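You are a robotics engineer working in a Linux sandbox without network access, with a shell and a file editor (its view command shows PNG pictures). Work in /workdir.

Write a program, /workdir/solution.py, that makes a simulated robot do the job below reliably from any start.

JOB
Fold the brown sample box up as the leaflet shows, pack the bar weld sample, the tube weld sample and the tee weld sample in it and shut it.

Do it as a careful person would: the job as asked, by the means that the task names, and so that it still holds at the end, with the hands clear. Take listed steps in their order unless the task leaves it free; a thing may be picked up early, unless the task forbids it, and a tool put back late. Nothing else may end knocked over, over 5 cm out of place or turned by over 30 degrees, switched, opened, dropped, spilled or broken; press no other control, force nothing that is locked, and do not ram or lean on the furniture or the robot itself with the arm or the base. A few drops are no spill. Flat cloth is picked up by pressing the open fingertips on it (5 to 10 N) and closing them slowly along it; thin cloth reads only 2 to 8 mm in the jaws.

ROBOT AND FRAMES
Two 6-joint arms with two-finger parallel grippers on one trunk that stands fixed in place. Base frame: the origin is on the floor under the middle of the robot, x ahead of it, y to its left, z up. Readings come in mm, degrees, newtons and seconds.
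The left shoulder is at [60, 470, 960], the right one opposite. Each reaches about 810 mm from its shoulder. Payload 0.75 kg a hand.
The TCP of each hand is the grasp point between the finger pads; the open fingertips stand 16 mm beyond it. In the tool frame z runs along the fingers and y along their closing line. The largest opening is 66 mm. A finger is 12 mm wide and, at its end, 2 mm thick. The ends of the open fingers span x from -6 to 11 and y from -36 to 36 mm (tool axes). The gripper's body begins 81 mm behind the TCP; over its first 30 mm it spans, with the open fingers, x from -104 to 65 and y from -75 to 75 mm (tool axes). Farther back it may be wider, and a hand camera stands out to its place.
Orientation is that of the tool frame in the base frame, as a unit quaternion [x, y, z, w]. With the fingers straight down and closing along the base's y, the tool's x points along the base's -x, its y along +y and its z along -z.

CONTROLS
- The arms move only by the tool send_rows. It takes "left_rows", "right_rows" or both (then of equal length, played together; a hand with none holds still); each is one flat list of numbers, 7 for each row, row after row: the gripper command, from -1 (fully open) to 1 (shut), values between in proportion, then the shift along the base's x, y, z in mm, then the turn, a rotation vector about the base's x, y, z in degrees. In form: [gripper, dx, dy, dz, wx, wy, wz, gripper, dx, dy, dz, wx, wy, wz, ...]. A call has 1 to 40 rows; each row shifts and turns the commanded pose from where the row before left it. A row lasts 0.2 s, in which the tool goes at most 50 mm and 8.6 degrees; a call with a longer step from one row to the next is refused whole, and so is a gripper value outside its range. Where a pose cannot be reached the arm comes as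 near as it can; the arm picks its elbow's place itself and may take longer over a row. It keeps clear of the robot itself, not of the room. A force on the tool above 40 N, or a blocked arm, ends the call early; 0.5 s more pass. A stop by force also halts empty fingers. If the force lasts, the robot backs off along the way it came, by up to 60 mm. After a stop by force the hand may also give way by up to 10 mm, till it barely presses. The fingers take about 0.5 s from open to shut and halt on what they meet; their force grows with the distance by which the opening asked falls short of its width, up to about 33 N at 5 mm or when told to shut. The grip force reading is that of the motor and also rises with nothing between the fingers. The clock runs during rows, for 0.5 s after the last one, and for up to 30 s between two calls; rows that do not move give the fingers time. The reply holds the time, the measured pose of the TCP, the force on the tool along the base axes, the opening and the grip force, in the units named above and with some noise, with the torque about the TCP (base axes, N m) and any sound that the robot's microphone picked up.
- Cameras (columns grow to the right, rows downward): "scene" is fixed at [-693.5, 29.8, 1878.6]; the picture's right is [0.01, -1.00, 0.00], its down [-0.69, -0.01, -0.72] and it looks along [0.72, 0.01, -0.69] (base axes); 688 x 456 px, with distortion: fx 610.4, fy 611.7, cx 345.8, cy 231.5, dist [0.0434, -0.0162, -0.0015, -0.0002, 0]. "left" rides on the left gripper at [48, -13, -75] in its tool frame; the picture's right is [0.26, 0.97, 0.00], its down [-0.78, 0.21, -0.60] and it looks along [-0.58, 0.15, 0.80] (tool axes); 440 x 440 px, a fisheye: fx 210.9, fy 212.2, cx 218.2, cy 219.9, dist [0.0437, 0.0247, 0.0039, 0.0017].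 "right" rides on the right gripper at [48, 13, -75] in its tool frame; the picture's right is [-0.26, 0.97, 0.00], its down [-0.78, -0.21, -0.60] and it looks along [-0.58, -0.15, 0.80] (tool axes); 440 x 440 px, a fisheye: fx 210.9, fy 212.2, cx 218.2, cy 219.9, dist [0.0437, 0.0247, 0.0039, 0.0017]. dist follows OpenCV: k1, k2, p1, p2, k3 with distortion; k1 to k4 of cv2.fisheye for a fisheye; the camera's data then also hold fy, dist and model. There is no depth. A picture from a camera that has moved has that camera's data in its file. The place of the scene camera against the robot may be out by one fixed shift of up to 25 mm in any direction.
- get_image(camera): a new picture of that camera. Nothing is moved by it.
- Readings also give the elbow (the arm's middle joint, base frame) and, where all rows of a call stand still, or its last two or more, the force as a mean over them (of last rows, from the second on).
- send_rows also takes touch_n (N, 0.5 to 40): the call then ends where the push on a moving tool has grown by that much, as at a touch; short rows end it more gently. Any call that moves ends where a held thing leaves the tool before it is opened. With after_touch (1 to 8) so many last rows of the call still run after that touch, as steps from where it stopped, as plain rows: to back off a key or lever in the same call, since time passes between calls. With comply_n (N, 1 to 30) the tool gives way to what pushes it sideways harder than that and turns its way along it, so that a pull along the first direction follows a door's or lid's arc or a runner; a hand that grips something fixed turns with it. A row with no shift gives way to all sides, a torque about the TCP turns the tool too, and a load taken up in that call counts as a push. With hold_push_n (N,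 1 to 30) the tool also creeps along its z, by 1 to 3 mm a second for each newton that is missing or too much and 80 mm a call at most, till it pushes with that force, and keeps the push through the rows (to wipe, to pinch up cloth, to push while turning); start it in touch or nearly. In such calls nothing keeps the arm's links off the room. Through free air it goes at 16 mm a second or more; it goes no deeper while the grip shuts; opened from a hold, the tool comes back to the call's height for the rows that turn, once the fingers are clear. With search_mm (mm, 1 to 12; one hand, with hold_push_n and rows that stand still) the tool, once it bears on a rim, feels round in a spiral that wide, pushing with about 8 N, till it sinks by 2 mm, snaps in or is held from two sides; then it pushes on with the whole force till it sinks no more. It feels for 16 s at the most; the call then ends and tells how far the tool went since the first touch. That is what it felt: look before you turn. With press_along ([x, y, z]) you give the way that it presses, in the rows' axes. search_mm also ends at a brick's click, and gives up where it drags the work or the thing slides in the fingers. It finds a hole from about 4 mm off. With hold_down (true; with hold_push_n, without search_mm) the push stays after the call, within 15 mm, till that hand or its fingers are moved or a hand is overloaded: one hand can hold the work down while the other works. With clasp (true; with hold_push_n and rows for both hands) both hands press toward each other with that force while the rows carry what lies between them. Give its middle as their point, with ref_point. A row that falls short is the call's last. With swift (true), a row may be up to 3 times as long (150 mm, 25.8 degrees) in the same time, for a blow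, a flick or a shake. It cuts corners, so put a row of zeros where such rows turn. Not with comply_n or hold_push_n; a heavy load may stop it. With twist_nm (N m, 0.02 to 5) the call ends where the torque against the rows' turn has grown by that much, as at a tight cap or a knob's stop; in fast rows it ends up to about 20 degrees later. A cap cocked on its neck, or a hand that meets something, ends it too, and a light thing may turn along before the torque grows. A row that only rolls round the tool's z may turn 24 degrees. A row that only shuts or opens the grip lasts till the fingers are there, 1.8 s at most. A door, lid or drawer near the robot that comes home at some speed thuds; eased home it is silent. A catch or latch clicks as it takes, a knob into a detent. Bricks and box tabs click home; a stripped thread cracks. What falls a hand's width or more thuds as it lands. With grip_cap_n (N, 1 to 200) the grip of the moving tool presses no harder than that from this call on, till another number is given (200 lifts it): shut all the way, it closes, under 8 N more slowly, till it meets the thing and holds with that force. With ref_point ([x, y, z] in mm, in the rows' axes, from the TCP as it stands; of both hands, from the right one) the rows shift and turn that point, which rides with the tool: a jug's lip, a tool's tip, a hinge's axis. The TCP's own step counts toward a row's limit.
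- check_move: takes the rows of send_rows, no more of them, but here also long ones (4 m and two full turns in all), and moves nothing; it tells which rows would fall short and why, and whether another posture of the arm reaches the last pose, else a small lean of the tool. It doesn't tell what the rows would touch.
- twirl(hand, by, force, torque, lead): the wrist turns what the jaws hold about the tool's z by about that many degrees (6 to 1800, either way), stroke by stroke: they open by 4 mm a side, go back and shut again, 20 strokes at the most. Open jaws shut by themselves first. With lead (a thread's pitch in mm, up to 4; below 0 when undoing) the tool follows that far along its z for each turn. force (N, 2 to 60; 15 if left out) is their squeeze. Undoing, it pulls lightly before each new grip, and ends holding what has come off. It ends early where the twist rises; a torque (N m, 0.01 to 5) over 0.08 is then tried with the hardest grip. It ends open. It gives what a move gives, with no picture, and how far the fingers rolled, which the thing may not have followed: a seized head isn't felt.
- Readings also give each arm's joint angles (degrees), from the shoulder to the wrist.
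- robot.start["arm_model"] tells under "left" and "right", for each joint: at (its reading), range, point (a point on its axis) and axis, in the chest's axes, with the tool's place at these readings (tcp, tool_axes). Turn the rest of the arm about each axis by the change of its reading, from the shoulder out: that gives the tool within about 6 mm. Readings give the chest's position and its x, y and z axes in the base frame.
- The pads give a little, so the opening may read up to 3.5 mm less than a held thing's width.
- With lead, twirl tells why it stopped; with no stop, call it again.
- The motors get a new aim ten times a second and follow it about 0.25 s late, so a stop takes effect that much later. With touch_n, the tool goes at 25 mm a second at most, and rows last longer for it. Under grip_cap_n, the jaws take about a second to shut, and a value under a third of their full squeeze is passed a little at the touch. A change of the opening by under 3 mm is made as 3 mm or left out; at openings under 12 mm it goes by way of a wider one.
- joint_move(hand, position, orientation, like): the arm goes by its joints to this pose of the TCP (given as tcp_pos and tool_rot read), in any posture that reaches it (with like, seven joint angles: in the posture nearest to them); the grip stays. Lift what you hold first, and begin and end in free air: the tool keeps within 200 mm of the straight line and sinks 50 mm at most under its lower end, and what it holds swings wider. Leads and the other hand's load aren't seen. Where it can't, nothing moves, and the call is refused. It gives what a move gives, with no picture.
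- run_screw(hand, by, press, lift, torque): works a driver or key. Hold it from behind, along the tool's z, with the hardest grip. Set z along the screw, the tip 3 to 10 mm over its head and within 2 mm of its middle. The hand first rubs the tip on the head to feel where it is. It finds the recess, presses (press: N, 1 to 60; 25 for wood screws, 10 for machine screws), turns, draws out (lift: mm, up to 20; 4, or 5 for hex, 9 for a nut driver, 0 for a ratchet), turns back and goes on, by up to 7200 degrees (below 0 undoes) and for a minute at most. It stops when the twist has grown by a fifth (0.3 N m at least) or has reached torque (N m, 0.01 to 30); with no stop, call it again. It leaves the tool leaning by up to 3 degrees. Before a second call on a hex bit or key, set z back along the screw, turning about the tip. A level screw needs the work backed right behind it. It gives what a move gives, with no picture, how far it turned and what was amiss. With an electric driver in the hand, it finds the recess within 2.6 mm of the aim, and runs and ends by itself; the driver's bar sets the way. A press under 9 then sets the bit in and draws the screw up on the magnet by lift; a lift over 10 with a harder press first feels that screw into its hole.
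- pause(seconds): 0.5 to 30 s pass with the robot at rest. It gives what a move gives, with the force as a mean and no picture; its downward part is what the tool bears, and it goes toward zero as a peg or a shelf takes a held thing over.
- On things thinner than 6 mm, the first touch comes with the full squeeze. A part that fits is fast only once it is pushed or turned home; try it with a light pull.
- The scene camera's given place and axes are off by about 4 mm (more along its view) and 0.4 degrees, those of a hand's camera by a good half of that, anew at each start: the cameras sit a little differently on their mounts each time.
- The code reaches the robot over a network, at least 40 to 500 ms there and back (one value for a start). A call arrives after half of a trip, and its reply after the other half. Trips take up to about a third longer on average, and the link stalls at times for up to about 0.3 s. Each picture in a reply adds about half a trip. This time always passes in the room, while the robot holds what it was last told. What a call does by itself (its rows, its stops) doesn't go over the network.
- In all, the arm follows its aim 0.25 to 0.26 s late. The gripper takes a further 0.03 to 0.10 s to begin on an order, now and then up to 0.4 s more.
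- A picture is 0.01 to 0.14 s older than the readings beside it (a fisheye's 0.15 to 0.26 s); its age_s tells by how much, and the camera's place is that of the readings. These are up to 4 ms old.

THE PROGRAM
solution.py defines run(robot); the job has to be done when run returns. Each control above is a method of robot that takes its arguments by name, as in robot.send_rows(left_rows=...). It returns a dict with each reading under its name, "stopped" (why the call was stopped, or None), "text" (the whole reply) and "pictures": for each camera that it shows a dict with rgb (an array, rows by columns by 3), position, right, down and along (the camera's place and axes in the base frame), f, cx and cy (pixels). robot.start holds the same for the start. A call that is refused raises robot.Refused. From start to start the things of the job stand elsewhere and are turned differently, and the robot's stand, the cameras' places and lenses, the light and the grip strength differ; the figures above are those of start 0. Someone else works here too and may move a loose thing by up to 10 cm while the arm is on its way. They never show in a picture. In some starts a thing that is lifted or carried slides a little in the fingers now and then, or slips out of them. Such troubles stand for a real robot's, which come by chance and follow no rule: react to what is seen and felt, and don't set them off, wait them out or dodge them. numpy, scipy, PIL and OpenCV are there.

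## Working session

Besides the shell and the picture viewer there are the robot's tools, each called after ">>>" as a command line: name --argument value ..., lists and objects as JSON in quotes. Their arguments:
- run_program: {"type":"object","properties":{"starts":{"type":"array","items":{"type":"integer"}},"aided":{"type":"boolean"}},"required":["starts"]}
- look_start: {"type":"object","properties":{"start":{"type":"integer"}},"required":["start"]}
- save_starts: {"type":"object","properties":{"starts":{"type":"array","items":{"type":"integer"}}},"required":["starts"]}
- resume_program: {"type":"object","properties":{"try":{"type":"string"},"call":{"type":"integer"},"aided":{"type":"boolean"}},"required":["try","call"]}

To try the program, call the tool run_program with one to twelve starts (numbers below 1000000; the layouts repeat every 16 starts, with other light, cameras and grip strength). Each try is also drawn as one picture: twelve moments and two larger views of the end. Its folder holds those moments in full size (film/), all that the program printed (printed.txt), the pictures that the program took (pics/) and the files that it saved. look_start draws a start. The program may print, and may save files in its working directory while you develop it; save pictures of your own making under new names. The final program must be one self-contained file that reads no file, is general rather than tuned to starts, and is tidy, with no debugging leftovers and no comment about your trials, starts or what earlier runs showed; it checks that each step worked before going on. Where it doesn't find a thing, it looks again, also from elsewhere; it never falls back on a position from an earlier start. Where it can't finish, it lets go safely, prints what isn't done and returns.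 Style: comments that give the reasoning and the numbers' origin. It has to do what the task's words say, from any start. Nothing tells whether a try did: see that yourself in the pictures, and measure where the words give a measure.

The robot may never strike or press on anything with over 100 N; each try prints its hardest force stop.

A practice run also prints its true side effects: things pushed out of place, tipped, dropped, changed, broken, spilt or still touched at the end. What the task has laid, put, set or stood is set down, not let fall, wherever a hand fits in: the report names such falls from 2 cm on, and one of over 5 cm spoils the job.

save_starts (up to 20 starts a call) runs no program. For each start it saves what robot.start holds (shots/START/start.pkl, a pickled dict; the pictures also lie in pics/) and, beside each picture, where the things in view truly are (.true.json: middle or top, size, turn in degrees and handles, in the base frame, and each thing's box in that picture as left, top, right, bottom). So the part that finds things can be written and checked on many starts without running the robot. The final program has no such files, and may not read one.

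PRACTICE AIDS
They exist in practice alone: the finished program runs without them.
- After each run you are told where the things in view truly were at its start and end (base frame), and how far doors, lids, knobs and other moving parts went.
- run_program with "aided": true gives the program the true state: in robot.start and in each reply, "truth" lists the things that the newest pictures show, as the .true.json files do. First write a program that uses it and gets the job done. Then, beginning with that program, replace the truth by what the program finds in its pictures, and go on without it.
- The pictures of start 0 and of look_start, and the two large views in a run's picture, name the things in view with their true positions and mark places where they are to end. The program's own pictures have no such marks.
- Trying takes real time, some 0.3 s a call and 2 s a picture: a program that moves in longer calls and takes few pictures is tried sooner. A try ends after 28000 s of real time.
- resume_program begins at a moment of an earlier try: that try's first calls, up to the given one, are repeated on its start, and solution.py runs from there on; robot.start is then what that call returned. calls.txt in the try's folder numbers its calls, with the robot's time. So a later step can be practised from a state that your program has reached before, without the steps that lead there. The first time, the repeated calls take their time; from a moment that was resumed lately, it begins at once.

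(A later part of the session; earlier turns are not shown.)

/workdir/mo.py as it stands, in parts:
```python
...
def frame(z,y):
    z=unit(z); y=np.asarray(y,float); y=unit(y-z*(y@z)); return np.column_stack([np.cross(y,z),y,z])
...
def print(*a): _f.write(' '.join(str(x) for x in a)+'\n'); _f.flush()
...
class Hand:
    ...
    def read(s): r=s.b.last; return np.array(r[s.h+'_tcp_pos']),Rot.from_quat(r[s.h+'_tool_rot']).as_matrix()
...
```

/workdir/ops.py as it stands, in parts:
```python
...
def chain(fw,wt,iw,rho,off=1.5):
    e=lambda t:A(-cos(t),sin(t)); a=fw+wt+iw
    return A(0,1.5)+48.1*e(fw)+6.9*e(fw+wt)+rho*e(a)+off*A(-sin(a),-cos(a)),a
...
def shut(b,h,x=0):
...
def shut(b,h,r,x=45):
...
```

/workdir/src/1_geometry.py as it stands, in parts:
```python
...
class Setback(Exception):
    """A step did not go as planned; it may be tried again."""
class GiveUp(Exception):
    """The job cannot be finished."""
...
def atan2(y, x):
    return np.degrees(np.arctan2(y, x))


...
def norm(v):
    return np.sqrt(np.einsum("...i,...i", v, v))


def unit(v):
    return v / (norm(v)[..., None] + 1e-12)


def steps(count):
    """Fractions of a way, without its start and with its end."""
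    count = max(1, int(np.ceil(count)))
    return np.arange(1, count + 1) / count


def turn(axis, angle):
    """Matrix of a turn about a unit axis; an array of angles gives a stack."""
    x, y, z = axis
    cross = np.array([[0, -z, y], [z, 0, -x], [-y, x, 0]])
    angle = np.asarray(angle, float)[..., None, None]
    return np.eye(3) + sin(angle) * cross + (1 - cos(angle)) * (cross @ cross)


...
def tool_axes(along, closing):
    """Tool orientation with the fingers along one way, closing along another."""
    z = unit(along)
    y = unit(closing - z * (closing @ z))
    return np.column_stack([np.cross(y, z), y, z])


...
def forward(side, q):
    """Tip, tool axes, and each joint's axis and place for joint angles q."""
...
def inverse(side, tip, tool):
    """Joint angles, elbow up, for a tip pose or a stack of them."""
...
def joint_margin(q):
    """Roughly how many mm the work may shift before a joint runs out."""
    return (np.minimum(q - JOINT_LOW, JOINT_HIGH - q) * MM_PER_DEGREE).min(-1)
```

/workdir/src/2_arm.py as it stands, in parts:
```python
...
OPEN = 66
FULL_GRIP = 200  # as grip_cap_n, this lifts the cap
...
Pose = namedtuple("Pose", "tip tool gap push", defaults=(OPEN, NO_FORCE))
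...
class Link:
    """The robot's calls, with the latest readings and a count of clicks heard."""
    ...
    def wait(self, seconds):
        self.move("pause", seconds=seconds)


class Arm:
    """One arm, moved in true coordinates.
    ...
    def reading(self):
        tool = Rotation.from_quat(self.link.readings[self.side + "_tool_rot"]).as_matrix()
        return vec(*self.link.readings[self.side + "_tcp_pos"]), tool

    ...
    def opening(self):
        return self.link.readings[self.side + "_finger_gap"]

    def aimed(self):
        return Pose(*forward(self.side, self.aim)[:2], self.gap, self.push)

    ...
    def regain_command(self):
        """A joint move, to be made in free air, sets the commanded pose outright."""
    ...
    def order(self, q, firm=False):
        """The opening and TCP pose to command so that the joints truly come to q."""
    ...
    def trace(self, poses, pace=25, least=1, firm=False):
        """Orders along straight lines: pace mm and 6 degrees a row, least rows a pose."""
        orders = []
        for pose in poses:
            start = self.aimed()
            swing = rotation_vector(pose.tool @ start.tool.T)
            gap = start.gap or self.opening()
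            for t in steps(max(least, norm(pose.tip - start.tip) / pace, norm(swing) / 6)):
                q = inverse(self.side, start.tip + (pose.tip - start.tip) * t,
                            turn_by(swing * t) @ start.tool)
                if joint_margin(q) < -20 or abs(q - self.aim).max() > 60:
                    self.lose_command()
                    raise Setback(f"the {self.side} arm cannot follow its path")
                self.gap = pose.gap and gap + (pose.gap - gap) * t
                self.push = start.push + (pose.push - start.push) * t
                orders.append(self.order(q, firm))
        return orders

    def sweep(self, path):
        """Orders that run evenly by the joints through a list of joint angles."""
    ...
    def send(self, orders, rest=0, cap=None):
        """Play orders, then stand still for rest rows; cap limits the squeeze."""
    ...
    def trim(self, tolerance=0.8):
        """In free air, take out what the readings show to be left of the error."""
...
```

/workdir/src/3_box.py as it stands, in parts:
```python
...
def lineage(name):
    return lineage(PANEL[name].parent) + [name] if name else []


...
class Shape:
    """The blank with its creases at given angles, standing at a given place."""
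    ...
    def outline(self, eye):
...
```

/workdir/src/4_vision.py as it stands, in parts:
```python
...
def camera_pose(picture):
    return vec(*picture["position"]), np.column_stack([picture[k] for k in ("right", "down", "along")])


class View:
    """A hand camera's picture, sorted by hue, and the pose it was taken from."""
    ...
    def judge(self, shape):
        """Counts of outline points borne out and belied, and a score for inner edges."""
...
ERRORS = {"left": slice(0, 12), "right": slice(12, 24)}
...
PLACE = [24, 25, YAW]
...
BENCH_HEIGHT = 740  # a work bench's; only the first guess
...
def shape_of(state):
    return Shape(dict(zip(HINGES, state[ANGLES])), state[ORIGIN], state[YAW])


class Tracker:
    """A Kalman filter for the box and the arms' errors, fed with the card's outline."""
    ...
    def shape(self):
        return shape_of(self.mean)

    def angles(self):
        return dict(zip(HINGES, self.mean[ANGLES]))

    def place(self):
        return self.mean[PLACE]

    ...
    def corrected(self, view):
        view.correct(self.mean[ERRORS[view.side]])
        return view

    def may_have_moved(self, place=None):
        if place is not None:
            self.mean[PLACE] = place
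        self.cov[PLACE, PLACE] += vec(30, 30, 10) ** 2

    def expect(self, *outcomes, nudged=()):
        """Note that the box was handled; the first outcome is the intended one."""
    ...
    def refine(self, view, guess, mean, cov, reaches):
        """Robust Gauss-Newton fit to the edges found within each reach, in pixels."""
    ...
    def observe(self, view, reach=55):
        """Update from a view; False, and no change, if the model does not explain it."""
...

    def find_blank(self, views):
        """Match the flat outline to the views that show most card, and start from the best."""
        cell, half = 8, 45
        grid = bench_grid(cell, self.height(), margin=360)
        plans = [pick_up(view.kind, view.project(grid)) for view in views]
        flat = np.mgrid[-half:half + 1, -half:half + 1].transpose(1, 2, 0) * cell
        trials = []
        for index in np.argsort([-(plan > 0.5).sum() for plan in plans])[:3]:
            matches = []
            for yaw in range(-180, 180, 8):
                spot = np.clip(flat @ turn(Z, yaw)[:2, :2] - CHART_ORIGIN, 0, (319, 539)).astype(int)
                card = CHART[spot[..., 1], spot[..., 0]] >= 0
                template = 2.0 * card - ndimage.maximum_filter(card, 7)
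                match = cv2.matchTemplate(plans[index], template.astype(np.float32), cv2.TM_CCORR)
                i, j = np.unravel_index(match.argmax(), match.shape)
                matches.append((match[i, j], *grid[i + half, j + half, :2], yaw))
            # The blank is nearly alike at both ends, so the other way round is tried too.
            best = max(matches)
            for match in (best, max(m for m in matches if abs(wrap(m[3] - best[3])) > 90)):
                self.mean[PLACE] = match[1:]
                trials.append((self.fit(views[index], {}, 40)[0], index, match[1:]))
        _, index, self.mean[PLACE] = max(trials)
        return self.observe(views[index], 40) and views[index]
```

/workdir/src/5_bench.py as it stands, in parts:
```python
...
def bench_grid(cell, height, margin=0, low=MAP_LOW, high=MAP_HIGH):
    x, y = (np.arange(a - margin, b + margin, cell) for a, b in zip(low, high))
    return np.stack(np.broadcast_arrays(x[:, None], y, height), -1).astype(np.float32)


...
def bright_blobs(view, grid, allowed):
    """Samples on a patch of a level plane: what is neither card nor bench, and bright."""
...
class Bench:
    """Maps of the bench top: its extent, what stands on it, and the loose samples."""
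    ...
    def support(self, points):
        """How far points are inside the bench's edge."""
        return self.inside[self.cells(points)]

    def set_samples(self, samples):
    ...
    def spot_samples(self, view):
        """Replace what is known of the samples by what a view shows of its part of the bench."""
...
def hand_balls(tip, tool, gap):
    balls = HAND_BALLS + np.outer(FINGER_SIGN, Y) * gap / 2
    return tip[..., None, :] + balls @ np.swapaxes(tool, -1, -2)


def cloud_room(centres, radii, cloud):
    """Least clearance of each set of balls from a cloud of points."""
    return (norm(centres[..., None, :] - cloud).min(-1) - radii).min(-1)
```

```bash
cd /workdir; cat > src/6_planner.py <<'E'

# ---------------------------------------------------------------- planning

COMFORT = 30   # mm of margin worth moving the box for: a step shoves it by about that much
SPARE = 5      # mm that a hand may be short of its margin while it only carries the box
HAND_GAP = 8   # between the hands' balls; at this the robot lets them work side by side


def placed(points, places, height):
    """Points of the box frame in the base frame, for each of some places (x, y, yaw)."""
    origins = np.c_[places[:, :2], np.full(len(places), height)]
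    return points @ turn(Z, -places[:, 2]) + origins[:, None]


def moved(pose, origin, axes):
    return Pose(origin + axes @ pose.tip, axes @ pose.tool, pose.gap, axes @ pose.push)


def lifted(pose, shift):
    return pose._replace(tip=pose.tip + shift, push=NO_FORCE)


class Way:
    """One hand's part in a step: a frame on the box, and key poses of its motion in that frame.

    flip is -1 for the hand turned by half about its fingers.  cloud holds
    points that the card will sweep.
    """

    def __init__(self, side, flip, keys, origin=np.zeros(3), heading=0, cloud=np.zeros((0, 3))):
        self.side, self.flip, self.keys = side, vec(flip, flip, 1), keys
        self.origin, self.axes = origin, turn(Z, heading)
        keys = [self.in_box(key) for key in keys]
        self.tips, self.tools = np.array([k.tip for k in keys]), np.array([k.tool for k in keys])
        self.balls = np.concatenate([hand_balls(k.tip, k.tool, k.gap) for k in keys] + [cloud])
        self.radii = np.r_[np.tile(HAND_RADII, len(keys)), np.zeros(len(cloud))]

    def in_box(self, pose):
        return moved(pose._replace(tool=pose.tool * self.flip), self.origin, self.axes)

    def margin(self, bench, places):
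        """For each place of the box, the mm to spare against joint limits and obstacles."""
        height = bench.tracker.height()
        q = inverse(self.side, placed(self.tips, places, height), turn(Z, places[:, 2:]) @ self.tools)
        margin = joint_margin(q).min(1)
        margin[(abs(np.diff(q, axis=1)) > 150).any((1, 2))] = -99  # a joint would have to unwind
        near = margin > -20
        room = bench.room(placed(self.balls, places[near], height), self.radii)
        backed = bench.support(placed(self.origin[None], places[near], height))[:, 0] - 15
        margin[near] = np.minimum(margin[near], np.minimum(room, backed))
        return margin

    def gap_to(self, other):
        return (norm(self.balls[:, None] - other.balls) - self.radii[:, None] - other.radii).min()


def ways(*frame, **more):
    return [Way(side, flip, *frame, **more) for side in SIDES for flip in (1, -1)]


# A need lists the options for a step; an option has one way for each hand that takes part.

def alone(choices):
    return [(way,) for way in choices]


def together(firsts, seconds):
    return [(a, b) for a in firsts for b in seconds if a.side != b.side and a.gap_to(b) > HAND_GAP]


def ease(need, bench, places):
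    """The margin of each option (rows) at each place (columns)."""
    margins = {way: way.margin(bench, places) for way in set(itertools.chain(*need))}
    return np.array([np.min([margins[way] for way in option], 0) for option in need])


class Planner:
    """Finds where the box should lie for the coming steps, and how to slide it there.

    Places form a grid round the present one.  With each grip the box can be
    taken through one connected region of it; regrips lead from region to region.
    """

    PITCH = vec(15, 15, 7.5)
    NEIGHBOURS = np.ones((3, 3, 3))
    FOOTING = np.array([(x, y, 0) for x in (-75, 75) for y in (-70, 100)], float)  # round its centre of mass

    def __init__(self, bench, grips, can_turn):
        self.bench, here, height = bench, bench.tracker.place(), bench.tracker.height()
        low = np.r_[np.minimum((PLATFORM_EDGE, -350) - here[:2], 0), -175 * can_turn] / self.PITCH
        high = np.r_[np.maximum((620, 550) - here[:2], 0), 175 * can_turn] / self.PITCH
        ticks = [np.arange(int(a), int(b) + 1) for a, b in zip(low, high)]
        self.places = here + self.PITCH * np.stack(np.meshgrid(*ticks, indexing="ij"), -1)
        self.home = tuple(-int(a) for a in low)

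        # The box may go wherever it is clear, or at least no worse off than now.
        footing = bench.support(placed(self.FOOTING, self.places.reshape(-1, 3), height))
        footing = footing.min(1).reshape(self.places.shape[:3])
        free = footing >= min(5, footing[self.home])
        self.room = np.full(free.shape, -99.0)
        cloud = Shape(bench.tracker.angles()).cloud()
        self.room[free] = np.concatenate([bench.room(placed(cloud, part, height), 0)
                                          for part in np.array_split(self.places[free], 20)])
        free &= self.room >= min(0, self.room[self.home] - 2)

        self.reach = {}
        for grip in grips:
            margin = np.full(free.shape, -99.0)
            margin[free] = np.minimum(grip.margin(bench, self.places[free]), COMFORT)
            self.reach[grip] = margin, ndimage.label(margin > -SPARE, self.NEIGHBOURS)[0]
        # For each place, how many grips it takes to get there, and the margin of the last.
        self.hops, self.hold = np.full(free.shape, 99), np.full(free.shape, -99.0)
        self.hops[self.home], self.hold[self.home] = 0, COMFORT
        for hop in range(1, 5):
            earlier = self.hops < hop
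            for margin, labels in self.reach.values():
                new = np.isin(labels, labels[earlier]) & (labels > 0) & ~earlier
                self.hops[new], self.hold[new] = hop, np.maximum(self.hold, margin)[new]

    def distance(self, cell):
        return norm((self.places - self.places[cell]) * (1, 1, 2))

    def target(self, needs, least):
        """The cell that serves most of the needs in a row; None if none serves the first."""
        cells, served = np.argwhere((self.hops < 99) & (self.hops > 0)), 0
        while served < len(needs) and len(cells):
            margin = ease(needs[served], self.bench, self.places[tuple(cells.T)]).max(0)
            if margin.max() < least + 10 * bool(served):
                break
            cells, served = cells[margin >= min(least + COMFORT, margin.max() - 5)], served + 1
        cost = (self.distance(self.home) + 150 * self.hops
                - 4 * np.minimum(self.room, 40) - 2 * self.hold)[tuple(cells.T)]
        return tuple(cells[cost.argmin()]) if served else None

    def first_leg(self, goal):
        """The grip for the first part of the way to a cell, and the places passed with it."""
        while True:
            legs, detour = [], self.distance(goal) / 20
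            for grip, (margin, labels) in self.reach.items():
                region = (labels == labels[goal]) & (labels > 0)
                merit = np.where(region & (self.hops < self.hops[goal]),
                                 np.minimum(np.minimum(margin, self.hold), margin[goal]) - detour, -np.inf)
                legs.append((merit.max(), np.unravel_index(merit.argmax(), merit.shape), grip, region))
            _, start, grip, region = max(legs, key=lambda leg: leg[0])
            if start == self.home:
                return grip, self.path(region, goal)
            goal = start

    def path(self, region, goal):
        """Spread a wave from the goal, then walk back through it as straight as can be."""
        waves = [self.distance(goal) == 0]
        while not waves[-1][self.home]:
            waves.append(ndimage.binary_dilation(waves[-1], self.NEIGHBOURS, mask=region))
        cell, path = np.array(self.home), []
        for left in range(len(waves) - 1, 0, -1):
            near = np.argwhere(waves[left - 1])
            near = near[abs(near - cell).max(1) <= 1]
            cell = near[norm(near - cell - (goal - cell) / left).argmin()]
            path.append(self.places[tuple(cell)])
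        return path
E
cat > src/7_steps.py <<'E'

# ------------------------------------------------------------- hands on card

FLOOR_X, FLOOR_Y = PANEL["floor"].outline[0]


def across(u, z, lean=0, gap=0, finger=0, push=(0, 0), opening=None):
    """A pose with the jaws across a crease: u inward from it, z up, the body leaning inward.

    (u, z) is the inner fingertip's place for finger 1, the outer one's for -1
    and else their middle, with the tips gap apart; opening is what the jaws
    are told, where that differs.
    """
    tool = tool_axes(vec(0, -sin(lean), -cos(lean)), vec(0, -cos(lean), sin(lean)))
    return Pose(vec(0, u, z) + tool[:, 1] * finger * gap / 2, tool,
                gap if opening is None else opening, vec(0, *push))


def backed(pose, distance):
    return lifted(pose, -pose.tool[:, 2] * distance)


def crease_frame(name, along=0):
    """Origin and heading of the frame of across() for a crease that lies on the bench."""
    panel = PANEL[name]
    heading = atan2(panel.outward[0], -panel.outward[1])
    return panel.hinge * (1, 1, 0) + turn(Z, heading) @ X * along, heading


def on_panel(radius, angle, outside=0, hinge=(0, CARD / 2)):
    """(u, z) of a point on a panel folded up by an angle, or some mm outside it."""
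    return hinge + radius * vec(-cos(angle), sin(angle)) - outside * vec(sin(angle), cos(angle))


class Hand:
    """An arm at work in the frame of a way."""

    def __init__(self, job, way):
        self.job, self.way, self.arm = job, way, job.arms[way.side]

    def world(self, pose, place=None):
        x, y, yaw = self.job.tracker.place() if place is None else place
        return moved(self.way.in_box(pose), vec(x, y, self.job.tracker.height()), turn(Z, yaw))

    def play(self, *poses, **options):
        self.arm.play(*map(self.world, poses), **options)

    def come(self, hover, pose, check=True):
        """Go to a pose by way of another, from which the box is looked at once more."""
        self.job.travel(self.arm, self.world(hover), rest=2 * check)
        if check:
            self.job.confirm(self.arm)
        self.play(pose, pace=18)
        self.arm.trim()

    def grip(self, pose, what):
        self.play(pose._replace(gap=0), least=3)
        self.check_grip(what)

    def check_grip(self, what):
        # Card reads about 2 mm between the pads, empty jaws 0.
        if not 0.8 < self.arm.opening() < 7:
            raise Setback(f"the jaws did not get the {what}")

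    def let_go(self, gap, distance):
        pose = self.arm.aimed()._replace(gap=gap, push=NO_FORCE)
        self.arm.play(pose, least=3, cap=FULL_GRIP)
        self.arm.play(backed(pose, distance))

    def hold_down(self, pose, force):
        self.come(lifted(pose, 70 * Z), lifted(pose, 8 * Z))
        self.play(pose._replace(push=-force * Z), least=3)


def wall_grip(angle, gap=26):
    return across(*on_panel(24, angle), angle - 90, gap)


def box_grips(angles):
    """Ways to move the box, and whether they can turn it: by a side wall once one stands."""
    walls = [name for name in ("left side", "right side") if angles[name] > 60]
    if walls:
        return [way for name in walls for along in (-45, 0, 45)
                for way in ways([wall_grip(angles[name])], *crease_frame(name, along))], True
    return [way for y in (0, 205) for heading in (0, 90)
            for way in ways([across(0, CARD, gap=OPEN)], vec(0, y, 0), heading)], False


def carry(hand, path):
    pose = hand.way.keys[0]
    hand.come(backed(pose, 55), pose)
    hand.grip(pose, "side wall")
    hand.job.tracker.may_have_moved()
    hand.arm.play(*(hand.world(pose._replace(gap=0), place) for place in path), rest=1)
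    hand.job.tracker.mean[PLACE] = path[-1]
    hand.let_go(20, 55)


def drag(hand, path):
    """Slide the flat blank under the open fingertips; pads hold on card better than the bench does."""
    pose, press = hand.way.keys[0], 9
    hand.come(lifted(pose, 80 * Z), lifted(pose, 4 * Z))
    hand.play(pose._replace(push=-press * Z), least=3)
    hand.job.tracker.may_have_moved()
    poses = [hand.world(pose, place) for place in path]
    tips = [hand.arm.aimed().tip] + [p.tip for p in poses]
    hand.arm.play(*(p._replace(push=press * (0.35 * unit(p.tip - before) - Z))
                    for p, before in zip(poses, tips)), rest=1)
    hand.job.tracker.mean[PLACE] = path[-1]
    hand.arm.play(lifted(poses[-1], 3 * Z), least=2)
    hand.arm.play(lifted(poses[-1], 60 * Z))


# ---------------------------------------------------------------- the steps

def spring_back(peak):
    """The angle that a crease keeps after some seconds at a peak angle, as measured."""
    return 0.66 * peak - 8.4


class Step:
    """A part of the job.  The job calls act() and looks, until done() or out of patience."""

    patience = 4

    def __init__(self, job, title, focus):
        self.job, self.title, self.focus, self.tries = job, title, focus, 0

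    def angle(self, name):
        return self.job.tracker.angles()[name]


class Raise(Step):
    """Lift a panel that lies on the bench, with one hand.

    The inner fingertip pins the card just inside the crease, the outer one
    closes on the panel's edge, and the hand rolls about the inner tip.
    """

    patience = 7

    def __init__(self, job, name, span, goal):
        super().__init__(job, f"fold up the {name}", crease_frame(name)[0])
        self.name, self.span, self.goal = name, span, goal
        keys = [self.pin(4, lean, span + 4, up=up) for lean, up in ((-3, 90), (-3, 0), (25, 0), (48, 0))]
        self.pinching = alone(way for along in (0, -25, 25) for way in ways(keys, *crease_frame(name, along)))

    @staticmethod
    def pin(u, lean, gap, opening=None, press=0, up=0):
        return across(u, CARD + up + 2 * max(0, sin(lean)), lean, gap, 1, (0, -press), opening)

    def pinch(self, top, least_gap=0):
        hand, = self.job.arrange(self.pinching)
        start, pin = self.angle(self.name), self.pin
        span = self.span * cos(start) + CARD * sin(start)
        wide = min(OPEN, span + 14)
        inside = min(7, (wide - span) / 2)
        level = -3.2  # the outer tip on the bench, the inner one on the card
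        # More squeeze than this, on more pressure, wedges the tip into the crease.
        squeeze, press = (14, 18) if start < 6 else (12, 15)

        def roll(first, last, force):
            gap = hand.arm.opening() + 2
            hand.play(*(pin(2, first + (last - first) * t, gap, least_gap, force)
                        for t in steps(abs(last - first) / 5.5)))
            return last

        hand.come(pin(inside, level, wide, up=95), pin(inside, level, wide, up=4))
        self.job.tracker.expect({self.name: spring_back(min(90, start + top + 4))},
                                nudged=[panel.name for panel in PANELS if self.name in lineage(panel.name)[-3:]])
        hand.play(pin(inside, level, wide, press=press), least=3)
        hand.play(pin(4, level, span + 4, least_gap, press), least=4, cap=squeeze)
        lean = roll(level, 26, press)
        if start > 15 or hand.arm.opening() > 0.6 * span:  # else the edge has slipped off
            lean = roll(lean, top, press) if top > lean else lean
            self.job.link.wait(4)
        lean = roll(lean, 12, 6)
        # The pinned tip keeps the box from being shoved while the jaws open.
        hand.play(pin(3, lean, wide, press=6), least=4, cap=FULL_GRIP)
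        hand.play(pin(4, lean, wide, up=10), pin(6, level, wide, up=95))


class Fold(Raise):
    """Fold a panel until it stays about upright: raise it, take it by its faces and overbend it."""

    DEPTH = 14     # of the grip; the rest of the panel must clear the jaws when bent over
    STEEPEST = 42  # lean at which the hand's body still clears the far wall

    def __init__(self, job, name, goal=82, peak=150, width=None):
        super().__init__(job, name, WIDTH[name], goal)
        self.width, self.peak, self.bends = width or WIDTH[name], peak, 0
        self.graspable = 17  # from this angle on the outer finger fits under the edge
        keys = [backed(self.entry(20), 45), self.entry(20), self.held(95), self.held(90 + self.STEEPEST)]
        self.bending = alone(way for along in (0, -25, 25) for way in ways(keys, *crease_frame(name, along)))

    def entry(self, angle):
        first = max(angle, 60)
        u, z = on_panel(-self.DEPTH, first, (angle - first) / 20, on_panel(self.width, angle))
        return across(u, max(z, 7.5), first - 90, 26)

    def held(self, angle):
        # Pressing down keeps the box from sliding away under the crease's spring.
        return across(*on_panel(self.width - self.DEPTH, angle), angle - 90,
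                      push=(0, -9 * np.clip((angle - 70) / 40, 0, 1)))

    def pushed(self, angle, lean, gap, outside, press=0):
        return across(*on_panel(self.width - self.DEPTH, angle, outside), lean, gap, -1, (0, -press))

    def done(self):
        return self.angle(self.name) >= self.goal - (8 if self.bends >= 3 else 0)

    def needs(self):
        return [self.pinching, self.bending][int(self.angle(self.name) >= self.graspable):]

    def act(self):
        if self.angle(self.name) < self.graspable:
            self.pinch(48)
        else:
            self.overbend(self.peak + 6 * bool(self.bends))

    def overbend(self, peak):
        hand, = self.job.arrange(self.bending)
        start, last = self.angle(self.name), 90 + self.STEEPEST
        entry, first = self.entry(start), max(start, 60)
        hand.come(backed(entry, 45), entry)
        self.job.tracker.expect({self.name: spring_back(peak) - 5},
                                nudged=[panel.name for panel in PANELS if panel.parent == self.name])
        self.graspable = min(start + 10, 55)  # should this grip miss, raise the panel further first
        hand.play(entry._replace(gap=0), least=3)
        hand.play(self.held(first), least=1 + (first - start) / 10)
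        hand.check_grip(self.name)
        self.bends += 1
        hand.play(*(self.held(first + (last - first) * t) for t in steps(10)))
        # The hand can lean no further, so the jaws open and the outer tip pushes on.
        hand.play(*(self.pushed(last + (peak - last) * t, self.STEEPEST - 6 * t, CARD + 13 * t, CARD / 2, 9)
                    for t in steps(6)))
        self.job.link.wait(5)
        away = self.pushed(84, 0, 24, 4)
        hand.play(*(self.pushed(angle, min(36, angle - 90), 16, 2) for angle in np.linspace(peak, 90, 7)[1:]),
                  away, lifted(away, 45 * Z))


class RaiseFront(Raise):
    """Raise the front wall; bent past upright it would wedge the sides apart."""

    def __init__(self, job):
        super().__init__(job, "front wall", WIDTH["front wall"] + WIDTH["wall top"] + CARD / 2, 38)

    def done(self):
        return self.angle(self.name) >= self.goal

    def needs(self):
        return [self.pinching]

    def act(self):
        # With the jaws stopping at 19 mm, these leans bring the wall to 90 at most.
        self.pinch(48 if self.angle(self.name) < 30 else 30, least_gap=19)


class TurnEar(Step):
    """Turn an ear in by its top edge, while the other hand holds the box down."""

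    PEAK = 148

    def __init__(self, job, side, end):
        self.wall, self.name = f"{side} side", f"{side} {end} ear"
        self.sign = vec(1 if side == "right" else -1, 1 if end == "back" else -1, 1)
        self.corner = vec(FLOOR_X, abs(PANEL[self.name].hinge[1]), CARD / 2) * self.sign
        super().__init__(job, f"turn in the {self.name}", self.corner * (0.7, 0.7, 0))
        keys = [backed(self.pose(85, -10, 26), 50)] + [self.pose(85, angle) for angle in (-10, 40, 95, self.PEAK)]
        holds = [way for x, y, heading in ((-62, -162, 0), (62, -162, 0), (0, 245, 180))
                 for swing, lean in ((0, 0), (0, -42), (-55, -42), (55, -42))
                 for way in ways([across(0, CARD, lean)], vec(x, y, 0), heading + swing)]
        self.need = together(ways(keys), holds)

    def pose(self, wall, angle, gap=0):
        up, out = vec(self.sign[0] * cos(wall), 0, sin(wall)), Y * self.sign[1]
        swing = turn(up * self.sign.prod(), angle)
        return Pose(self.corner + 25 * up + swing @ out * 36, swing @ tool_axes(-up, np.cross(up, out)), gap)

    def done(self):
        return self.angle(self.name) >= 70

    def needs(self):
        return [self.need]

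    def act(self):
        hand, holder = self.job.arrange(self.need)
        holder.hold_down(holder.way.keys[0], 20)
        wall, start = self.angle(self.wall), self.angle(self.name)
        entry = self.pose(wall, start, 30)
        hand.come(backed(entry, 50), entry)
        self.job.tracker.expect({self.name: spring_back(self.PEAK) - 4})
        hand.grip(entry, self.name)
        hand.play(*(self.pose(wall, start + (self.PEAK - start) * t) for t in steps((self.PEAK - start) / 6)))
        self.job.link.wait(4)
        hand.play(*(self.pose(wall, angle) for angle in np.linspace(self.PEAK, 88, 11)[1:]))
        hand.let_go(16, 50)
        holder.play(lifted(holder.way.keys[0], 70 * Z))


class Latch(Step):
    """Roll the inner wall over the ears and press its tabs into the slots.

    The pusher stands the front wall up with its lower finger and lays the
    inner wall over with the upper one.  The other hand, which has held the box
    till then, pinches both walls together.  The narrow wall top folds last and
    only under some 30 N from above; then the tabs drop in as the pinch eases.
    """

    LEAN = -65  # lays the lower finger's sloping back level
    LATCHED = {"front wall": 89, "wall top": 86, "inner wall": 94}
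    SPRUNG = {"front wall": 52, "wall top": 30, "inner wall": 87}
    HOLD = across(96, CARD, 24)
    OVER = across(13, 66, 0, 50)
    PINCH = across(6.5, 14.6, 6, push=(0, -4))

    def __init__(self, job):
        super().__init__(job, "roll the inner wall over and latch it", vec(0, -55, 0))
        pushing = [self.pushing(-3, 28, 29), self.top(53)]
        self.need = [option for sign in (1, -1) for option in together(
            ways([backed(self.pushing(*on_panel(28, 45, 9)), 50), *pushing], *crease_frame("front wall", -50 * sign)),
            ways([self.hold(sign), self.OVER, self.PINCH], *crease_frame("front wall", 62 * sign)))]

    def hold(self, sign):
        return lifted(self.HOLD, -42 * sign * X)

    def pushing(self, u, z, gap=OPEN, push=(0, 0)):
        return across(u, z, self.LEAN, gap, -1, push)

    @staticmethod
    def top(z, force=0):
        return across(22, z, -60, push=(force / 4, -force))

    def done(self):
        return self.angle("front wall") > 78 and self.angle("wall top") + self.angle("inner wall") > 160

    def needs(self):
        return [self.need]

    def act(self):
        pusher, pincher = self.job.arrange(self.need)
        hold, start = self.hold(np.sign(pincher.way.origin[0])), self.angle("front wall")
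        pincher.hold_down(hold, 18)
        entry = self.pushing(*on_panel(28, start, 9))
        pusher.come(backed(entry, 50), entry, check=False)
        self.job.tracker.expect(self.LATCHED, self.SPRUNG, {name: self.angle(name) for name in self.SPRUNG},
                                nudged=("left side", "right side"))
        pusher.play(*(self.pushing(*on_panel(27.5, angle, 4), push=(3, 0))
                      for angle in start + (90 - start) * steps(6)), rest=2)
        pusher.play(self.pushing(-3, 28, 29, (3, -2)), least=6)
        pusher.play(self.pushing(-3, 28, 29, (2, -14)), least=3, rest=2)

        pincher.play(lifted(hold, 70 * Z), self.OVER)
        pincher.arm.trim()
        pincher.play(across(13, 22, 0, 31), across(8, 16.5, 3, 21, push=(0, -6)), pace=4, least=5)
        pincher.play(self.PINCH, least=4)
        pusher.play(self.pushing(-3, 26, 29, (3, -14)), least=3, rest=4)
        if not 7 < pincher.arm.opening() < 17:
            raise Setback("the walls did not come together")

        clear = self.pushing(-6, 30, 44)
        pusher.play(clear, least=3)
        pusher.play(backed(clear, 30), backed(self.top(68), 45))
        pusher.play(self.top(66), pace=15)
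        pusher.arm.trim(1.5)
        self.press_home(pusher, pincher)
        pusher.play(self.top(62), backed(self.top(75), 50))
        pincher.let_go(34, 65)

    def press_home(self, pusher, pincher):
        clicks = self.job.link.clicks
        pusher.play(self.top(56), least=2)
        # A light pinch that is pushed down slides on the front wall and drags the inner one along.
        for squeeze, drag_down in ((8, 10), (12, 16), (15, 21)):
            pinch = self.PINCH._replace(push=-drag_down * Z)
            pincher.play(pinch, least=3, cap=squeeze)
            for force in (15, 25, 30, 33):
                if force > -pusher.arm.push[2] and pusher.arm.force() < 33:  # the robot stops at 40 N
                    pusher.play(self.top(53, force), least=3, firm=True, rest=1)
            self.job.link.wait(6)
            pincher.play(pinch._replace(gap=16), least=3, rest=2, cap=FULL_GRIP)
            if self.job.link.clicks > clicks:
                break


class BendBack(Step):
    """Crease the back wall by tipping the finished tray over it, the lid lying on the bench."""

    PEAK = 92

    def __init__(self, job):
        super().__init__(job, "fold up the back wall", vec(0, 100, 0))
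        swept = Shape(dict.fromkeys(HINGES, 0) | {"back wall": 20}).cloud()[FACE_POINTS[:, 1] > FLOOR_Y]
        self.need = alone(way for x in (-FLOOR_X, FLOOR_X) for way in ways(
            [backed(self.pose(0, 24), 60)] + [self.pose(angle) for angle in (0, 45, self.PEAK)],
            vec(x, FLOOR_Y, 0), cloud=swept))

    @staticmethod
    def pose(angle, gap=0, press=0):
        # The hand starts leaning back by half the swing, and so ends leaning forward by as much.
        swing = turn(-X, angle)
        return Pose(CARD / 2 * Z + swing @ vec(0, -56.5, 18.5), swing @ turn(X, 42) @ tool_axes(-Z, X),
                    gap, -press * Z)

    def done(self):
        return self.angle("back wall") > 25

    def needs(self):
        return [self.need]

    def act(self):
        hand, = self.job.arrange(self.need)
        entry = self.pose(0, 24)
        hand.come(backed(entry, 60), entry)
        hand.grip(entry, "side wall")
        self.job.tracker.expect({"back wall": 38}, {"back wall": 10}, nudged=["lid"])
        hand.play(*(self.pose(self.PEAK * t, press=3) for t in steps(18)))
        self.job.link.wait(5)
        hand.play(*(self.pose(self.PEAK * (1 - t)) for t in steps(16)))
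        hand.let_go(18, 60)


class Shut(Step):
    """Push the lid over from behind while the other hand holds the front wall.

    The outer finger does the pushing; near the end the inner one draws the flap
    in, so that it passes behind the front wall.  The wings follow their slope.
    """

    SHUT = {"back wall": 87, "lid": 92}
    RADIUS = 125  # of the push on the lid: the open jaws then just span to the flap

    def __init__(self, job):
        super().__init__(job, "shut the lid", vec(0, 10, 0))
        self.start = 38
        keys = [backed(self.pose(38, outside=12), 70)] + [self.pose(angle) for angle in (38, 75, 100, 135, 156)]
        keys.append(self.pose(180, lean=-10))
        self.need = [(pusher, holder) for sign in (1, -1)
                     for pusher in ways(keys, *crease_frame("back wall", -45 * sign))
                     for holder in ways([backed(self.holding(72), 45), self.holding(51)],
                                        *crease_frame("front wall", -55 * sign))
                     if pusher.side != holder.side]

    @staticmethod
    def holding(z, force=0):
        return across(14, z, -60, push=(0, -force))

    def pose(self, angle, gap=OPEN, lean=None, outside=CARD / 2, press=0):
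        """The push on the lid when it is at an angle to the bench; the back wall rises first."""
        if lean is None:
            lean = np.interp(angle, (38, 75, 100, 135), (-35, -15, 0, 25))
        hinge = on_panel(WIDTH["back wall"], min(90, self.start + max(0, angle - self.lid_angle())))
        # A finger that leans over the lid meets its far edge before its tip does.
        outside += max(0, (WIDTH["lid"] - self.RADIUS) * sin(90 + lean - angle))
        return across(*on_panel(self.RADIUS, angle, outside, hinge), lean, gap, -1, (0, -press))

    def lid_angle(self):
        return self.start + max(0, self.angle("lid"))

    def done(self):
        return self.angle("back wall") + self.angle("lid") > 174

    def needs(self):
        return [self.need]

    def act(self):
        hand, holder = self.job.arrange(self.need)
        self.start = self.angle("back wall")
        first = self.lid_angle()
        entry = self.pose(first, outside=12)
        swing = [self.pose(first + (142 - first) * t) for t in steps((142 - first) / 4.5) if first < 142]
        tuck = [self.pose(152), self.pose(156, 38), self.pose(162, 33), self.pose(168, 30),
                self.pose(170, 40, 12), self.pose(172, 60, 0)]
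        press = self.pose(180, lean=-10, press=12)
        if swing:
            holder.come(backed(self.holding(72), 45), self.holding(64), check=False)
            holder.play(self.holding(51, 15), least=4, firm=True)
        hand.come(backed(entry, 70), entry, check=False)
        self.job.tracker.expect(self.SHUT, {"back wall": 88, "lid": 70}, {"back wall": 50, "lid": 30})
        if swing:
            hand.play(*swing)
            holder.play(self.holding(57), backed(self.holding(72), 70))
            self.job.park(holder.arm)
        hand.play(*tuck[4 * (first > 160):], pace=4, least=4)
        hand.play(press, pace=3, rest=3)
        self.job.link.wait(4)
        hand.play(lifted(press, 10 * Z), lifted(press, 80 * Z), least=3)
        self.job.link.wait(8)  # a lid that is not held by its flap creeps open meanwhile


class Pack(Step):
    """Set the samples down side by side in the tray, their long sides along its sides."""

    COUNT = 3
    SLOTS = (0, -48, 48)  # leave a finger's room beside the widest sample, 36 mm
    TIP_HEIGHT = 7        # above the tee's flange, and well down the flat bar's side
    SPREAD = 54
    patience = 14

    def __init__(self, job):
        super().__init__(job, "pack the three weld samples", np.zeros(3))
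        self.packed = []  # where they lie along the tray's x

    def done(self):
        return len(self.packed) >= self.COUNT

    def grasps(self, sample):
        """(cost, side, pitch, pose) of the grasps in reach, best first.

        The hand leans to reach farther: along the sample (pitch), a little across
        it, or askew; the closing jaws turn the sample into line.
        """
        job = self.job
        trials = np.array(list(itertools.product(
            (0, 180), (0, -12, 12, -24, 24, -36, 36), (0, -10, 10, -20, 20), (0, -15, 15, -30, 30, -42, 42))))
        half, skew, roll, pitch = trials.T
        tools = turn(Z, sample.heading + half + skew) @ turn(X, roll) @ turn(Y, pitch) @ tool_axes(-Z, Y)
        heights = np.maximum(self.TIP_HEIGHT, 2 + abs(tools[:, 2, :2]) @ (6, self.SPREAD / 2))
        tips = np.c_[np.tile(sample.centre, (len(tools), 1)), job.tracker.height() + heights]
        balls = hand_balls(tips, tools, self.SPREAD)
        everything = job.bench.samples
        job.bench.set_samples([other for other in everything if other is not sample])
        room = np.minimum(job.bench.room(balls, HAND_RADII), cloud_room(balls, HAND_RADII, job.tracker.shape().cloud()))
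        job.bench.set_samples(everything)
        found = []
        for side in SIDES:
            margin = joint_margin(inverse(side, tips, tools))
            cost = abs(trials) @ (0, 0.35, 0.5, 0.1) - np.minimum(margin, 20) - np.minimum(room, 5)
            found += [(cost[k], side, pitch[k], Pose(tips[k], tools[k], self.SPREAD))
                      for k in np.flatnonzero((margin > job.caution) & (room > -15))]
        return sorted(found, key=lambda grasp: grasp[0])

    def settings(self, side, pitch):
        """Ways to set down a sample taken at a pitch; up to 15 degrees of that it can right itself."""
        cloud, found = Shape(self.job.tracker.angles() | Latch.LATCHED).cloud(), []
        free = sorted(self.SLOTS, key=lambda x: -min([abs(x - other) for other in self.packed] + [40]))
        for x, heading, less in itertools.product(free[:self.COUNT - len(self.packed)], (90, -90), (0, 15)):
            lean = np.sign(pitch) * max(0, abs(pitch) - less)
            pose = Pose(vec(0, 0, CARD + self.TIP_HEIGHT), turn(Y, lean) @ tool_axes(-Z, Y), 34)
            way = Way(side, 1, [pose, lifted(pose, 65 * Z)], x * X, heading)
            if abs(lean) <= 30 and cloud_room(way.balls, way.radii, cloud) > -8:
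                found.append((way,))
        return found

    def choices(self, sample):
        """For each hand and pitch that will do, the best grasp and the options to set down."""
        best = {}
        for grasp in self.grasps(sample):
            best.setdefault(grasp[1:3], grasp)
        least = min((grasp[0] for grasp in best.values()), default=0)
        return [(grasp, self.settings(*key)) for key, grasp in best.items() if grasp[0] < least + 20]

    def need(self, sample):
        return [option for _, options in self.choices(sample) for option in options]

    def needs(self):
        return [need for need in map(self.need, self.job.bench.samples) if need]

    def plan(self, sample):
        """The grasp and the way to set down that do best together, where the box now lies."""
        pairs = [(grasp[0] - min(margin, 20), grasp, option[0]) for grasp, options in self.choices(sample) if options
                 for margin, option in zip(self.job.margins(options), options) if margin >= self.job.caution - 3]
        if not pairs:
            raise Setback("no hand can bring the sample to the tray")
        _, (_, side, _, pose), way = min(pairs, key=lambda pair: pair[0])
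        return self.job.arms[side], pose, way

    def nearest(self, samples, point, within):
        near = [sample for sample in samples if norm(sample.centre - point) < within]
        if not near:
            raise Setback("the sample is not where it was seen")
        return min(near, key=lambda sample: norm(sample.centre - point))

    def act(self):
        job = self.job
        if not self.needs():
            job.search(self.needs)
            self.count_in_tray()
            return
        sample = max((s for s in job.bench.samples if self.need(s)), key=lambda s: job.margins(self.need(s)).max())
        job.arrange(self.need(sample), park=False)
        arm, pose, way = self.plan(self.nearest(job.bench.samples, sample.centre, 130))
        job.make_room(arm.side)
        # From 170 mm back the camera sees the whole sample past the fingertips.
        job.travel(arm, backed(pose, 170), rest=2)
        sample = self.nearest(job.bench.spot_samples(job.picture(arm)), pose.tip[:2], 20)
        picker, pose, way = self.plan(sample)
        if picker is arm:
            self.fetch(arm, pose, Hand(job, way))

    def fetch(self, arm, pose, hand):
        job = self.job
        job.travel(arm, backed(pose, 50))
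        arm.play(backed(pose, 25))
        arm.trim(1.5)
        held = pose._replace(tip=np.r_[pose.tip[:2], job.tracker.height() + self.TIP_HEIGHT], gap=0)
        arm.play(pose, pace=12)
        arm.play(held, least=4)
        self.check_load(arm)
        job.bench.set_samples([s for s in job.bench.samples if norm(s.centre - pose.tip[:2]) > 20])
        setting, above = (key._replace(gap=0) for key in hand.way.keys)
        try:
            arm.play(lifted(held, 68 * Z))
            self.check_load(arm)
            job.travel(arm, hand.world(above), lowest=60)
            self.check_load(arm)
            hand.play(lifted(setting, 14 * Z), pace=15)
            arm.trim(1.5)
        except Setback:
            if arm.opening() > 1.5:
                job.travel(arm, lifted(held, 68 * Z), lowest=60)
                self.set_down(arm, held)
            raise
        self.check_load(arm)
        self.set_down(arm, hand.world(setting))
        self.packed.append(hand.way.origin[0])
        job.tracker.may_have_moved()

    @staticmethod
    def check_load(arm):
        if arm.opening() < 1.5:  # the thinnest part, the tee's web, reads over 3
            raise Setback("the sample is not in the jaws")

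    @staticmethod
    def set_down(arm, pose):
        arm.play(pose._replace(push=-2 * Z), pace=5, rest=1)
        free = pose._replace(gap=max(arm.opening() + 11, 16))
        arm.play(free, least=3)
        arm.play(lifted(free, 75 * Z))

    def count_in_tray(self):
        """Note samples that have come to lie in the tray otherwise than by being set there."""
        for x in self.job.samples_in_tray():
            if all(abs(x - other) > 18 for other in self.packed):
                self.packed.append(x)
E
cat > src/8_job.py <<'E'

# ------------------------------------------------------------------ the job

DOWN = tool_axes(-Z, Y)
OTHER = dict(zip(SIDES, SIDES[::-1]))
HIGH = 1060          # fingertips at this height pass over the leaflet's stand
LOOK_DISTANCE = 300  # from here a hand's camera takes in the whole blank


def overhead(side, x, y, lean=0):
    """A pose high over the bench, given for the left hand and mirrored for the right."""
    tip = vec(x, y if side == "left" else -y, HIGH)
    out = unit((tip - SHOULDER[side]) * (1, 1, 0))
    return Pose(tip, turn(np.cross(out, Z), lean) @ DOWN)


# Between them these views, from both hands, cover the bench as far as the arms reach.
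SURVEY = ((330, 80, 0), (440, 330, 25), (330, 400, 0))


class Job:
    """Runs the steps in their order, and does the looking and travelling for them."""

    def __init__(self, robot):
        self.link, self.tracker, self.bench = Link(robot), Tracker(), None
        self.arms = {side: Arm(self.link, side) for side in SIDES}
        self.mounts = {}
        for side, arm in self.arms.items():
            (tcp, tool), (eye, axes) = arm.reading(), camera_pose(robot.start["pictures"][side])
            self.mounts[side] = (eye - tcp) @ tool - TIP, tool.T @ axes
        self.busy = "left"  # the hand that last worked at the box
        self.caution = 0    # mm of margin asked for on top, after a move has fallen short
        self.steps = [
            Fold(self, "left side"), Fold(self, "right side"),
            *(TurnEar(self, side, end) for end in ("back", "front") for side in SIDES),
            # The inner wall must not droop onto the ears while the front wall rises.
            Fold(self, "inner wall", goal=66, peak=142, width=46.5), RaiseFront(self), Latch(self),
            Fold(self, "left wing"), Fold(self, "right wing"), Fold(self, "flap", goal=78),
            BendBack(self), Pack(self), Shut(self)]

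    # Moving

    def hand_room(self, arm, tips, tools):
        """Clearance of a hand, in each of some poses, from everything known."""
        balls, other = hand_balls(tips, tools, OPEN), self.arms[OTHER[arm.side]].aimed()
        apart = norm(balls[:, :, None] - hand_balls(other.tip, other.tool, other.gap)) - HAND_RADII
        room = (apart.min(2) - HAND_RADII).min(1) - HAND_GAP
        if self.bench:
            above = (balls[..., 2] - HAND_RADII).min(1) - self.tracker.height()
            room = np.min([room, above, self.bench.room(balls, HAND_RADII),
                           cloud_room(balls, HAND_RADII, self.tracker.shape().cloud())], 0)
        return room

    def travel(self, arm, pose, rest=0, lowest=0):
        """Go to a pose by the joints: directly if that is clear, else over the top."""
        arm.regain_command()
        arm.bias, arm.push = np.zeros(6), NO_FORCE

        def raised(end, height):
            tip = np.maximum(end.tip, (-np.inf, -np.inf, self.tracker.height() + height))
            return np.clip(inverse(arm.side, tip, end.tool), JOINT_LOW - 3, JOINT_HIGH + 3)

        def clearance(route):
            marks = [forward(arm.side, a + (b - a) * t) for a, b in zip([arm.aim] + route, route)
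                     for t in steps(abs(b - a).max() / 6)]
            tips, tools = (np.array([mark[k] for mark in marks]) for k in (0, 1))
            sag = tips[:, 2].min() - self.tracker.height() - lowest
            return min(self.hand_room(arm, tips, tools).min(), 20 if sag >= 0 else sag)

        goal = raised(pose, 0)
        routes = [[goal]] + [[raised(arm.aimed(), height), raised(pose, height), goal]
                             for height in (90, 140, 220, HIGH - BENCH_HEIGHT)]
        route = max(enumerate(routes), key=lambda item: clearance(item[1]) - 2 * item[0])[1]
        arm.gap = pose.gap
        arm.send(arm.sweep(route), rest, cap=FULL_GRIP)

    def park(self, arm):
        pose = overhead(arm.side, 300, 520)
        if norm(arm.aimed().tip - pose.tip) > 10:
            self.travel(arm, pose)

    def make_room(self, *sides):
        self.busy = sides[0]
        if len(sides) == 1:
            self.park(self.arms[OTHER[sides[0]]])

    def withdraw(self):
        """Let go and back off from wherever the hands are, the one on top first."""
        for arm in sorted(self.arms.values(), key=lambda arm: -arm.aimed().tip[2]):
            pose = arm.aimed()
            if pose.tip[2] < self.tracker.height() + 200:
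                arm.gap, arm.push = min(OPEN, arm.opening() + 18), NO_FORCE
                tips = [backed(pose, 30).tip + up * Z for up in (5, 80)]
                route = [np.clip(inverse(arm.side, tip, pose.tool), JOINT_LOW - 3, JOINT_HIGH + 3) for tip in tips]
                try:
                    arm.send([arm.order(arm.aim)], rest=2, cap=FULL_GRIP)
                    arm.send(arm.sweep(route))
                except Setback as setback:
                    print(f"While backing off: {setback}.")

    # Looking

    def picture(self, arm):
        picture = self.link.robot.get_image(camera=arm.side)["pictures"][arm.side]
        return self.tracker.corrected(View(arm.side, picture, self.mounts[arm.side]))

    def adopt_offsets(self):
        for side, arm in self.arms.items():
            arm.offsets = self.tracker.mean[ERRORS[side]][:6].copy()

    def view_of(self, arm, focus, unlike=()):
        """A picture of a point: from the nearest steep viewpoint, or from one unlike some earlier ones."""
        out = unit((focus - SHOULDER[arm.side]) * (1, 1, 0))
        tilt, bearing, spin = np.array([(*slant, spin) for spin in range(0, 360, 45) for slant in (
            (0, 0), (22, 0), (25, 70), (25, -70), (45, 0), (45, 35), (45, -35))], float).T
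        tools = turn(Z, bearing) @ turn(np.cross(out, Z), tilt) @ DOWN @ turn(Z, spin)
        tips = focus - tools @ (LOOK_DISTANCE * Z + self.mounts[arm.side][0])
        q = inverse(arm.side, tips, tools)
        if len(unlike):
            merit = norm((q[:, None] - np.array(unlike)) * (3, 3, 2, 1.5, 2, 0.7)).min(1) - tilt
        else:
            merit = -abs(q - arm.aim).max(1) - 4 * tilt
        merit += 50 * np.minimum(0, np.minimum(joint_margin(q) - 5, self.hand_room(arm, tips, tools) - 25))
        self.travel(arm, Pose(tips[merit.argmax()], tools[merit.argmax()]), rest=2)
        return self.picture(arm)

    def on_box(self, point):
        return placed(point[None], self.tracker.place()[None], self.tracker.height())[0, 0]

    def look(self, focus):
        """Find the box again and measure its creases; look from elsewhere till that works."""
        self.tracker.may_have_moved()
        arm, tried = self.arms[self.busy], []
        for attempt, reach in enumerate((55, 55, 150, 150, 150)):
            if attempt == 3:  # perhaps other creases have changed than were meant to
                self.tracker.outcomes = [{name: angle for name, angle in self.tracker.angles().items() if angle > 10}]
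            view = self.view_of(arm, self.on_box(focus * (attempt < 2)), tried)
            if self.tracker.observe(view, reach) or self.tracker.observe(view, 205 - reach):
                self.adopt_offsets()
                self.bench.spot_samples(view)
                return view
            tried.append(arm.aim)
            self.park(self.arms[OTHER[arm.side]])
        raise GiveUp("the box is not to be recognised")

    def confirm(self, arm):
        """From close by, put the box's place right; someone may even have moved it."""
        if not self.tracker.confirm(self.picture(arm)):
            raise Setback("the box is not where it was seen")
        self.adopt_offsets()

    def overviews(self):
        for arm in self.arms.values():
            self.make_room(arm.side)
            for spot in SURVEY:
                self.travel(arm, overhead(arm.side, *spot), rest=2)
                yield self.picture(arm)

    def survey(self):
        """Find the blank, calibrate both arms on it, and map the bench."""
        for arm in self.arms.values():
            arm.regain_command()
            arm.play(lifted(arm.aimed(), max(0, HIGH - arm.aimed().tip[2]) * Z), pace=45)
        for _ in range(3):
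            views, self.tracker = list(self.overviews()), Tracker()
            if self.tracker.find_blank(views):
                break
        else:
            raise GiveUp("the flat box was not found")
        self.adopt_offsets()
        self.bench = Bench(self.tracker, views)
        for arm in self.arms[self.busy], self.arms[OTHER[self.busy]]:
            self.make_room(arm.side)
            taken = [view.joints for view in views if view.side == arm.side]
            for _ in range(4):
                views.append(self.view_of(arm, self.on_box(50 * Y), taken))
                taken.append(arm.aim)
                if not self.tracker.observe(views[-1], 30):
                    self.look(50 * Y)
                self.adopt_offsets()
        self.bench = Bench(self.tracker, views)

    def search(self, found):
        """Look the bench over for samples until found() is true."""
        for view in self.overviews():
            self.bench.spot_samples(view)
            if found():
                break

    def samples_in_tray(self):
        """The x, in the box frame, of each sample that shows in the tray."""
        self.make_room(self.busy)
        view, (x, y, yaw) = self.look(np.zeros(3)), self.tracker.place()
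        grid = bench_grid(2, self.tracker.height() + SAMPLE_HEIGHT / 2, 130, vec(x, y), vec(x, y))
        inside = (abs((grid - (x, y, 0)) @ turn(Z, yaw))[..., :2] < (FLOOR_X, FLOOR_Y)).all(-1)
        return [(blob.centre - (x, y)) @ (cos(yaw), sin(yaw)) for blob in bright_blobs(view, grid, inside)]

    # Running the steps

    def margins(self, need):
        return ease(need, self.bench, self.tracker.place()[None])[:, 0]

    def arrange(self, need, park=True):
        """Slide the box, if need be, to where an option can be done; return that option's hands."""
        for _ in range(6):
            margins = self.margins(need)
            if margins.max() >= self.caution:
                # Options are listed by preference; an equally safe earlier one wins.
                option = need[np.minimum(margins, self.caution + 15).argmax()]
                if park:
                    self.make_room(*(way.side for way in option))
                return [Hand(self, way) for way in option]
            grips, can_turn = box_grips(self.tracker.angles())
            planner = Planner(self.bench, grips, can_turn)
            later = [other for step in self.steps if not step.done() for other in step.needs()]
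            goal = planner.target([need] + later, self.caution + 3)
            if goal is None:
                self.caution -= 6
                if self.caution < -12:
                    break
                continue
            grip, path = planner.first_leg(goal)
            self.make_room(grip.side)
            (carry if can_turn else drag)(Hand(self, grip), path)
            self.look(30 * Y)
        raise Setback("the box could not be brought within reach")

    def finish_step(self, step):
        self.caution = 0
        while not step.done():
            if step.tries == step.patience:
                raise GiveUp(f"it did not work in {step.tries} tries")
            step.tries += 1
            try:
                step.act()
                self.look(step.focus)
            except Setback as setback:
                print(f"To {step.title}: {setback}; looking again.")
                self.caution = max(self.caution, 0) + 12 * ("short" in str(setback))
                self.withdraw()
                self.look(step.focus)

    def run(self):
        try:
            self.survey()
            while self.steps:
                self.finish_step(self.steps[0])
                self.steps.pop(0)
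            print("The box is folded, packed and shut.")
        except (Setback, GiveUp) as trouble:
            print(f"Stopped: {trouble}. Not done: {'; '.join(step.title for step in self.steps)}.")
            self.withdraw()
        for arm in self.arms.values():
            try:
                self.park(arm)
            except Setback as setback:
                print(f"The {arm.side} hand is not parked: {setback}.")


def run(robot):
    Job(robot).run()
E
python3 - <<'E'
import re
p='/workdir/src/2_arm.py'; s=open(p).read()
s=s.replace('''    def aimed(self):''','''    def force(self):
        return norm(vec(*self.link.readings[self.side + "_wrist_force"]))

    def aimed(self):''')
s=s.replace('''raise Setback(f"the {self.side} arm cannot follow its path")''','''raise Setback(f"the {self.side} arm would fall short")''')
open(p,'w').write(s)
p='/workdir/src/4_vision.py'; s=open(p).read()
s=s.replace('''    def may_have_moved(self, place=None):
        if place is not None:
            self.mean[PLACE] = place
        self.cov[PLACE, PLACE] += vec(30, 30, 10) ** 2
''','''    def may_have_moved(self, by=30):
        self.cov[PLACE, PLACE] += (vec(1, 1, 0.3) * by) ** 2
''')
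s=s.replace('''    def find_blank(self, views):''','''    def confirm(self, view):
        """A small update from a close view; False if it plainly shows something else."""
        self.may_have_moved(2)
        state, spread = self.refine(view, self.mean, self.mean, self.cov, (8, 5, 3))
        hits, misses, _ = view.judge(shape_of(state))
        if hits >= 15 and misses <= 0.3 * hits:
            self.mean, self.cov = state, spread
        return misses <= 8 + 0.5 * hits

    def find_blank(self, views):''')
open(p,'w').write(s)
E
cat > build.sh <<'E'
#!/bin/bash
cd /workdir; cat src/[1-8]_*.py > sol.py; python3 -c "import sol" && wc -l sol.py
E
chmod +x build.sh; ./build.sh
```

```text
1969 sol.py
```

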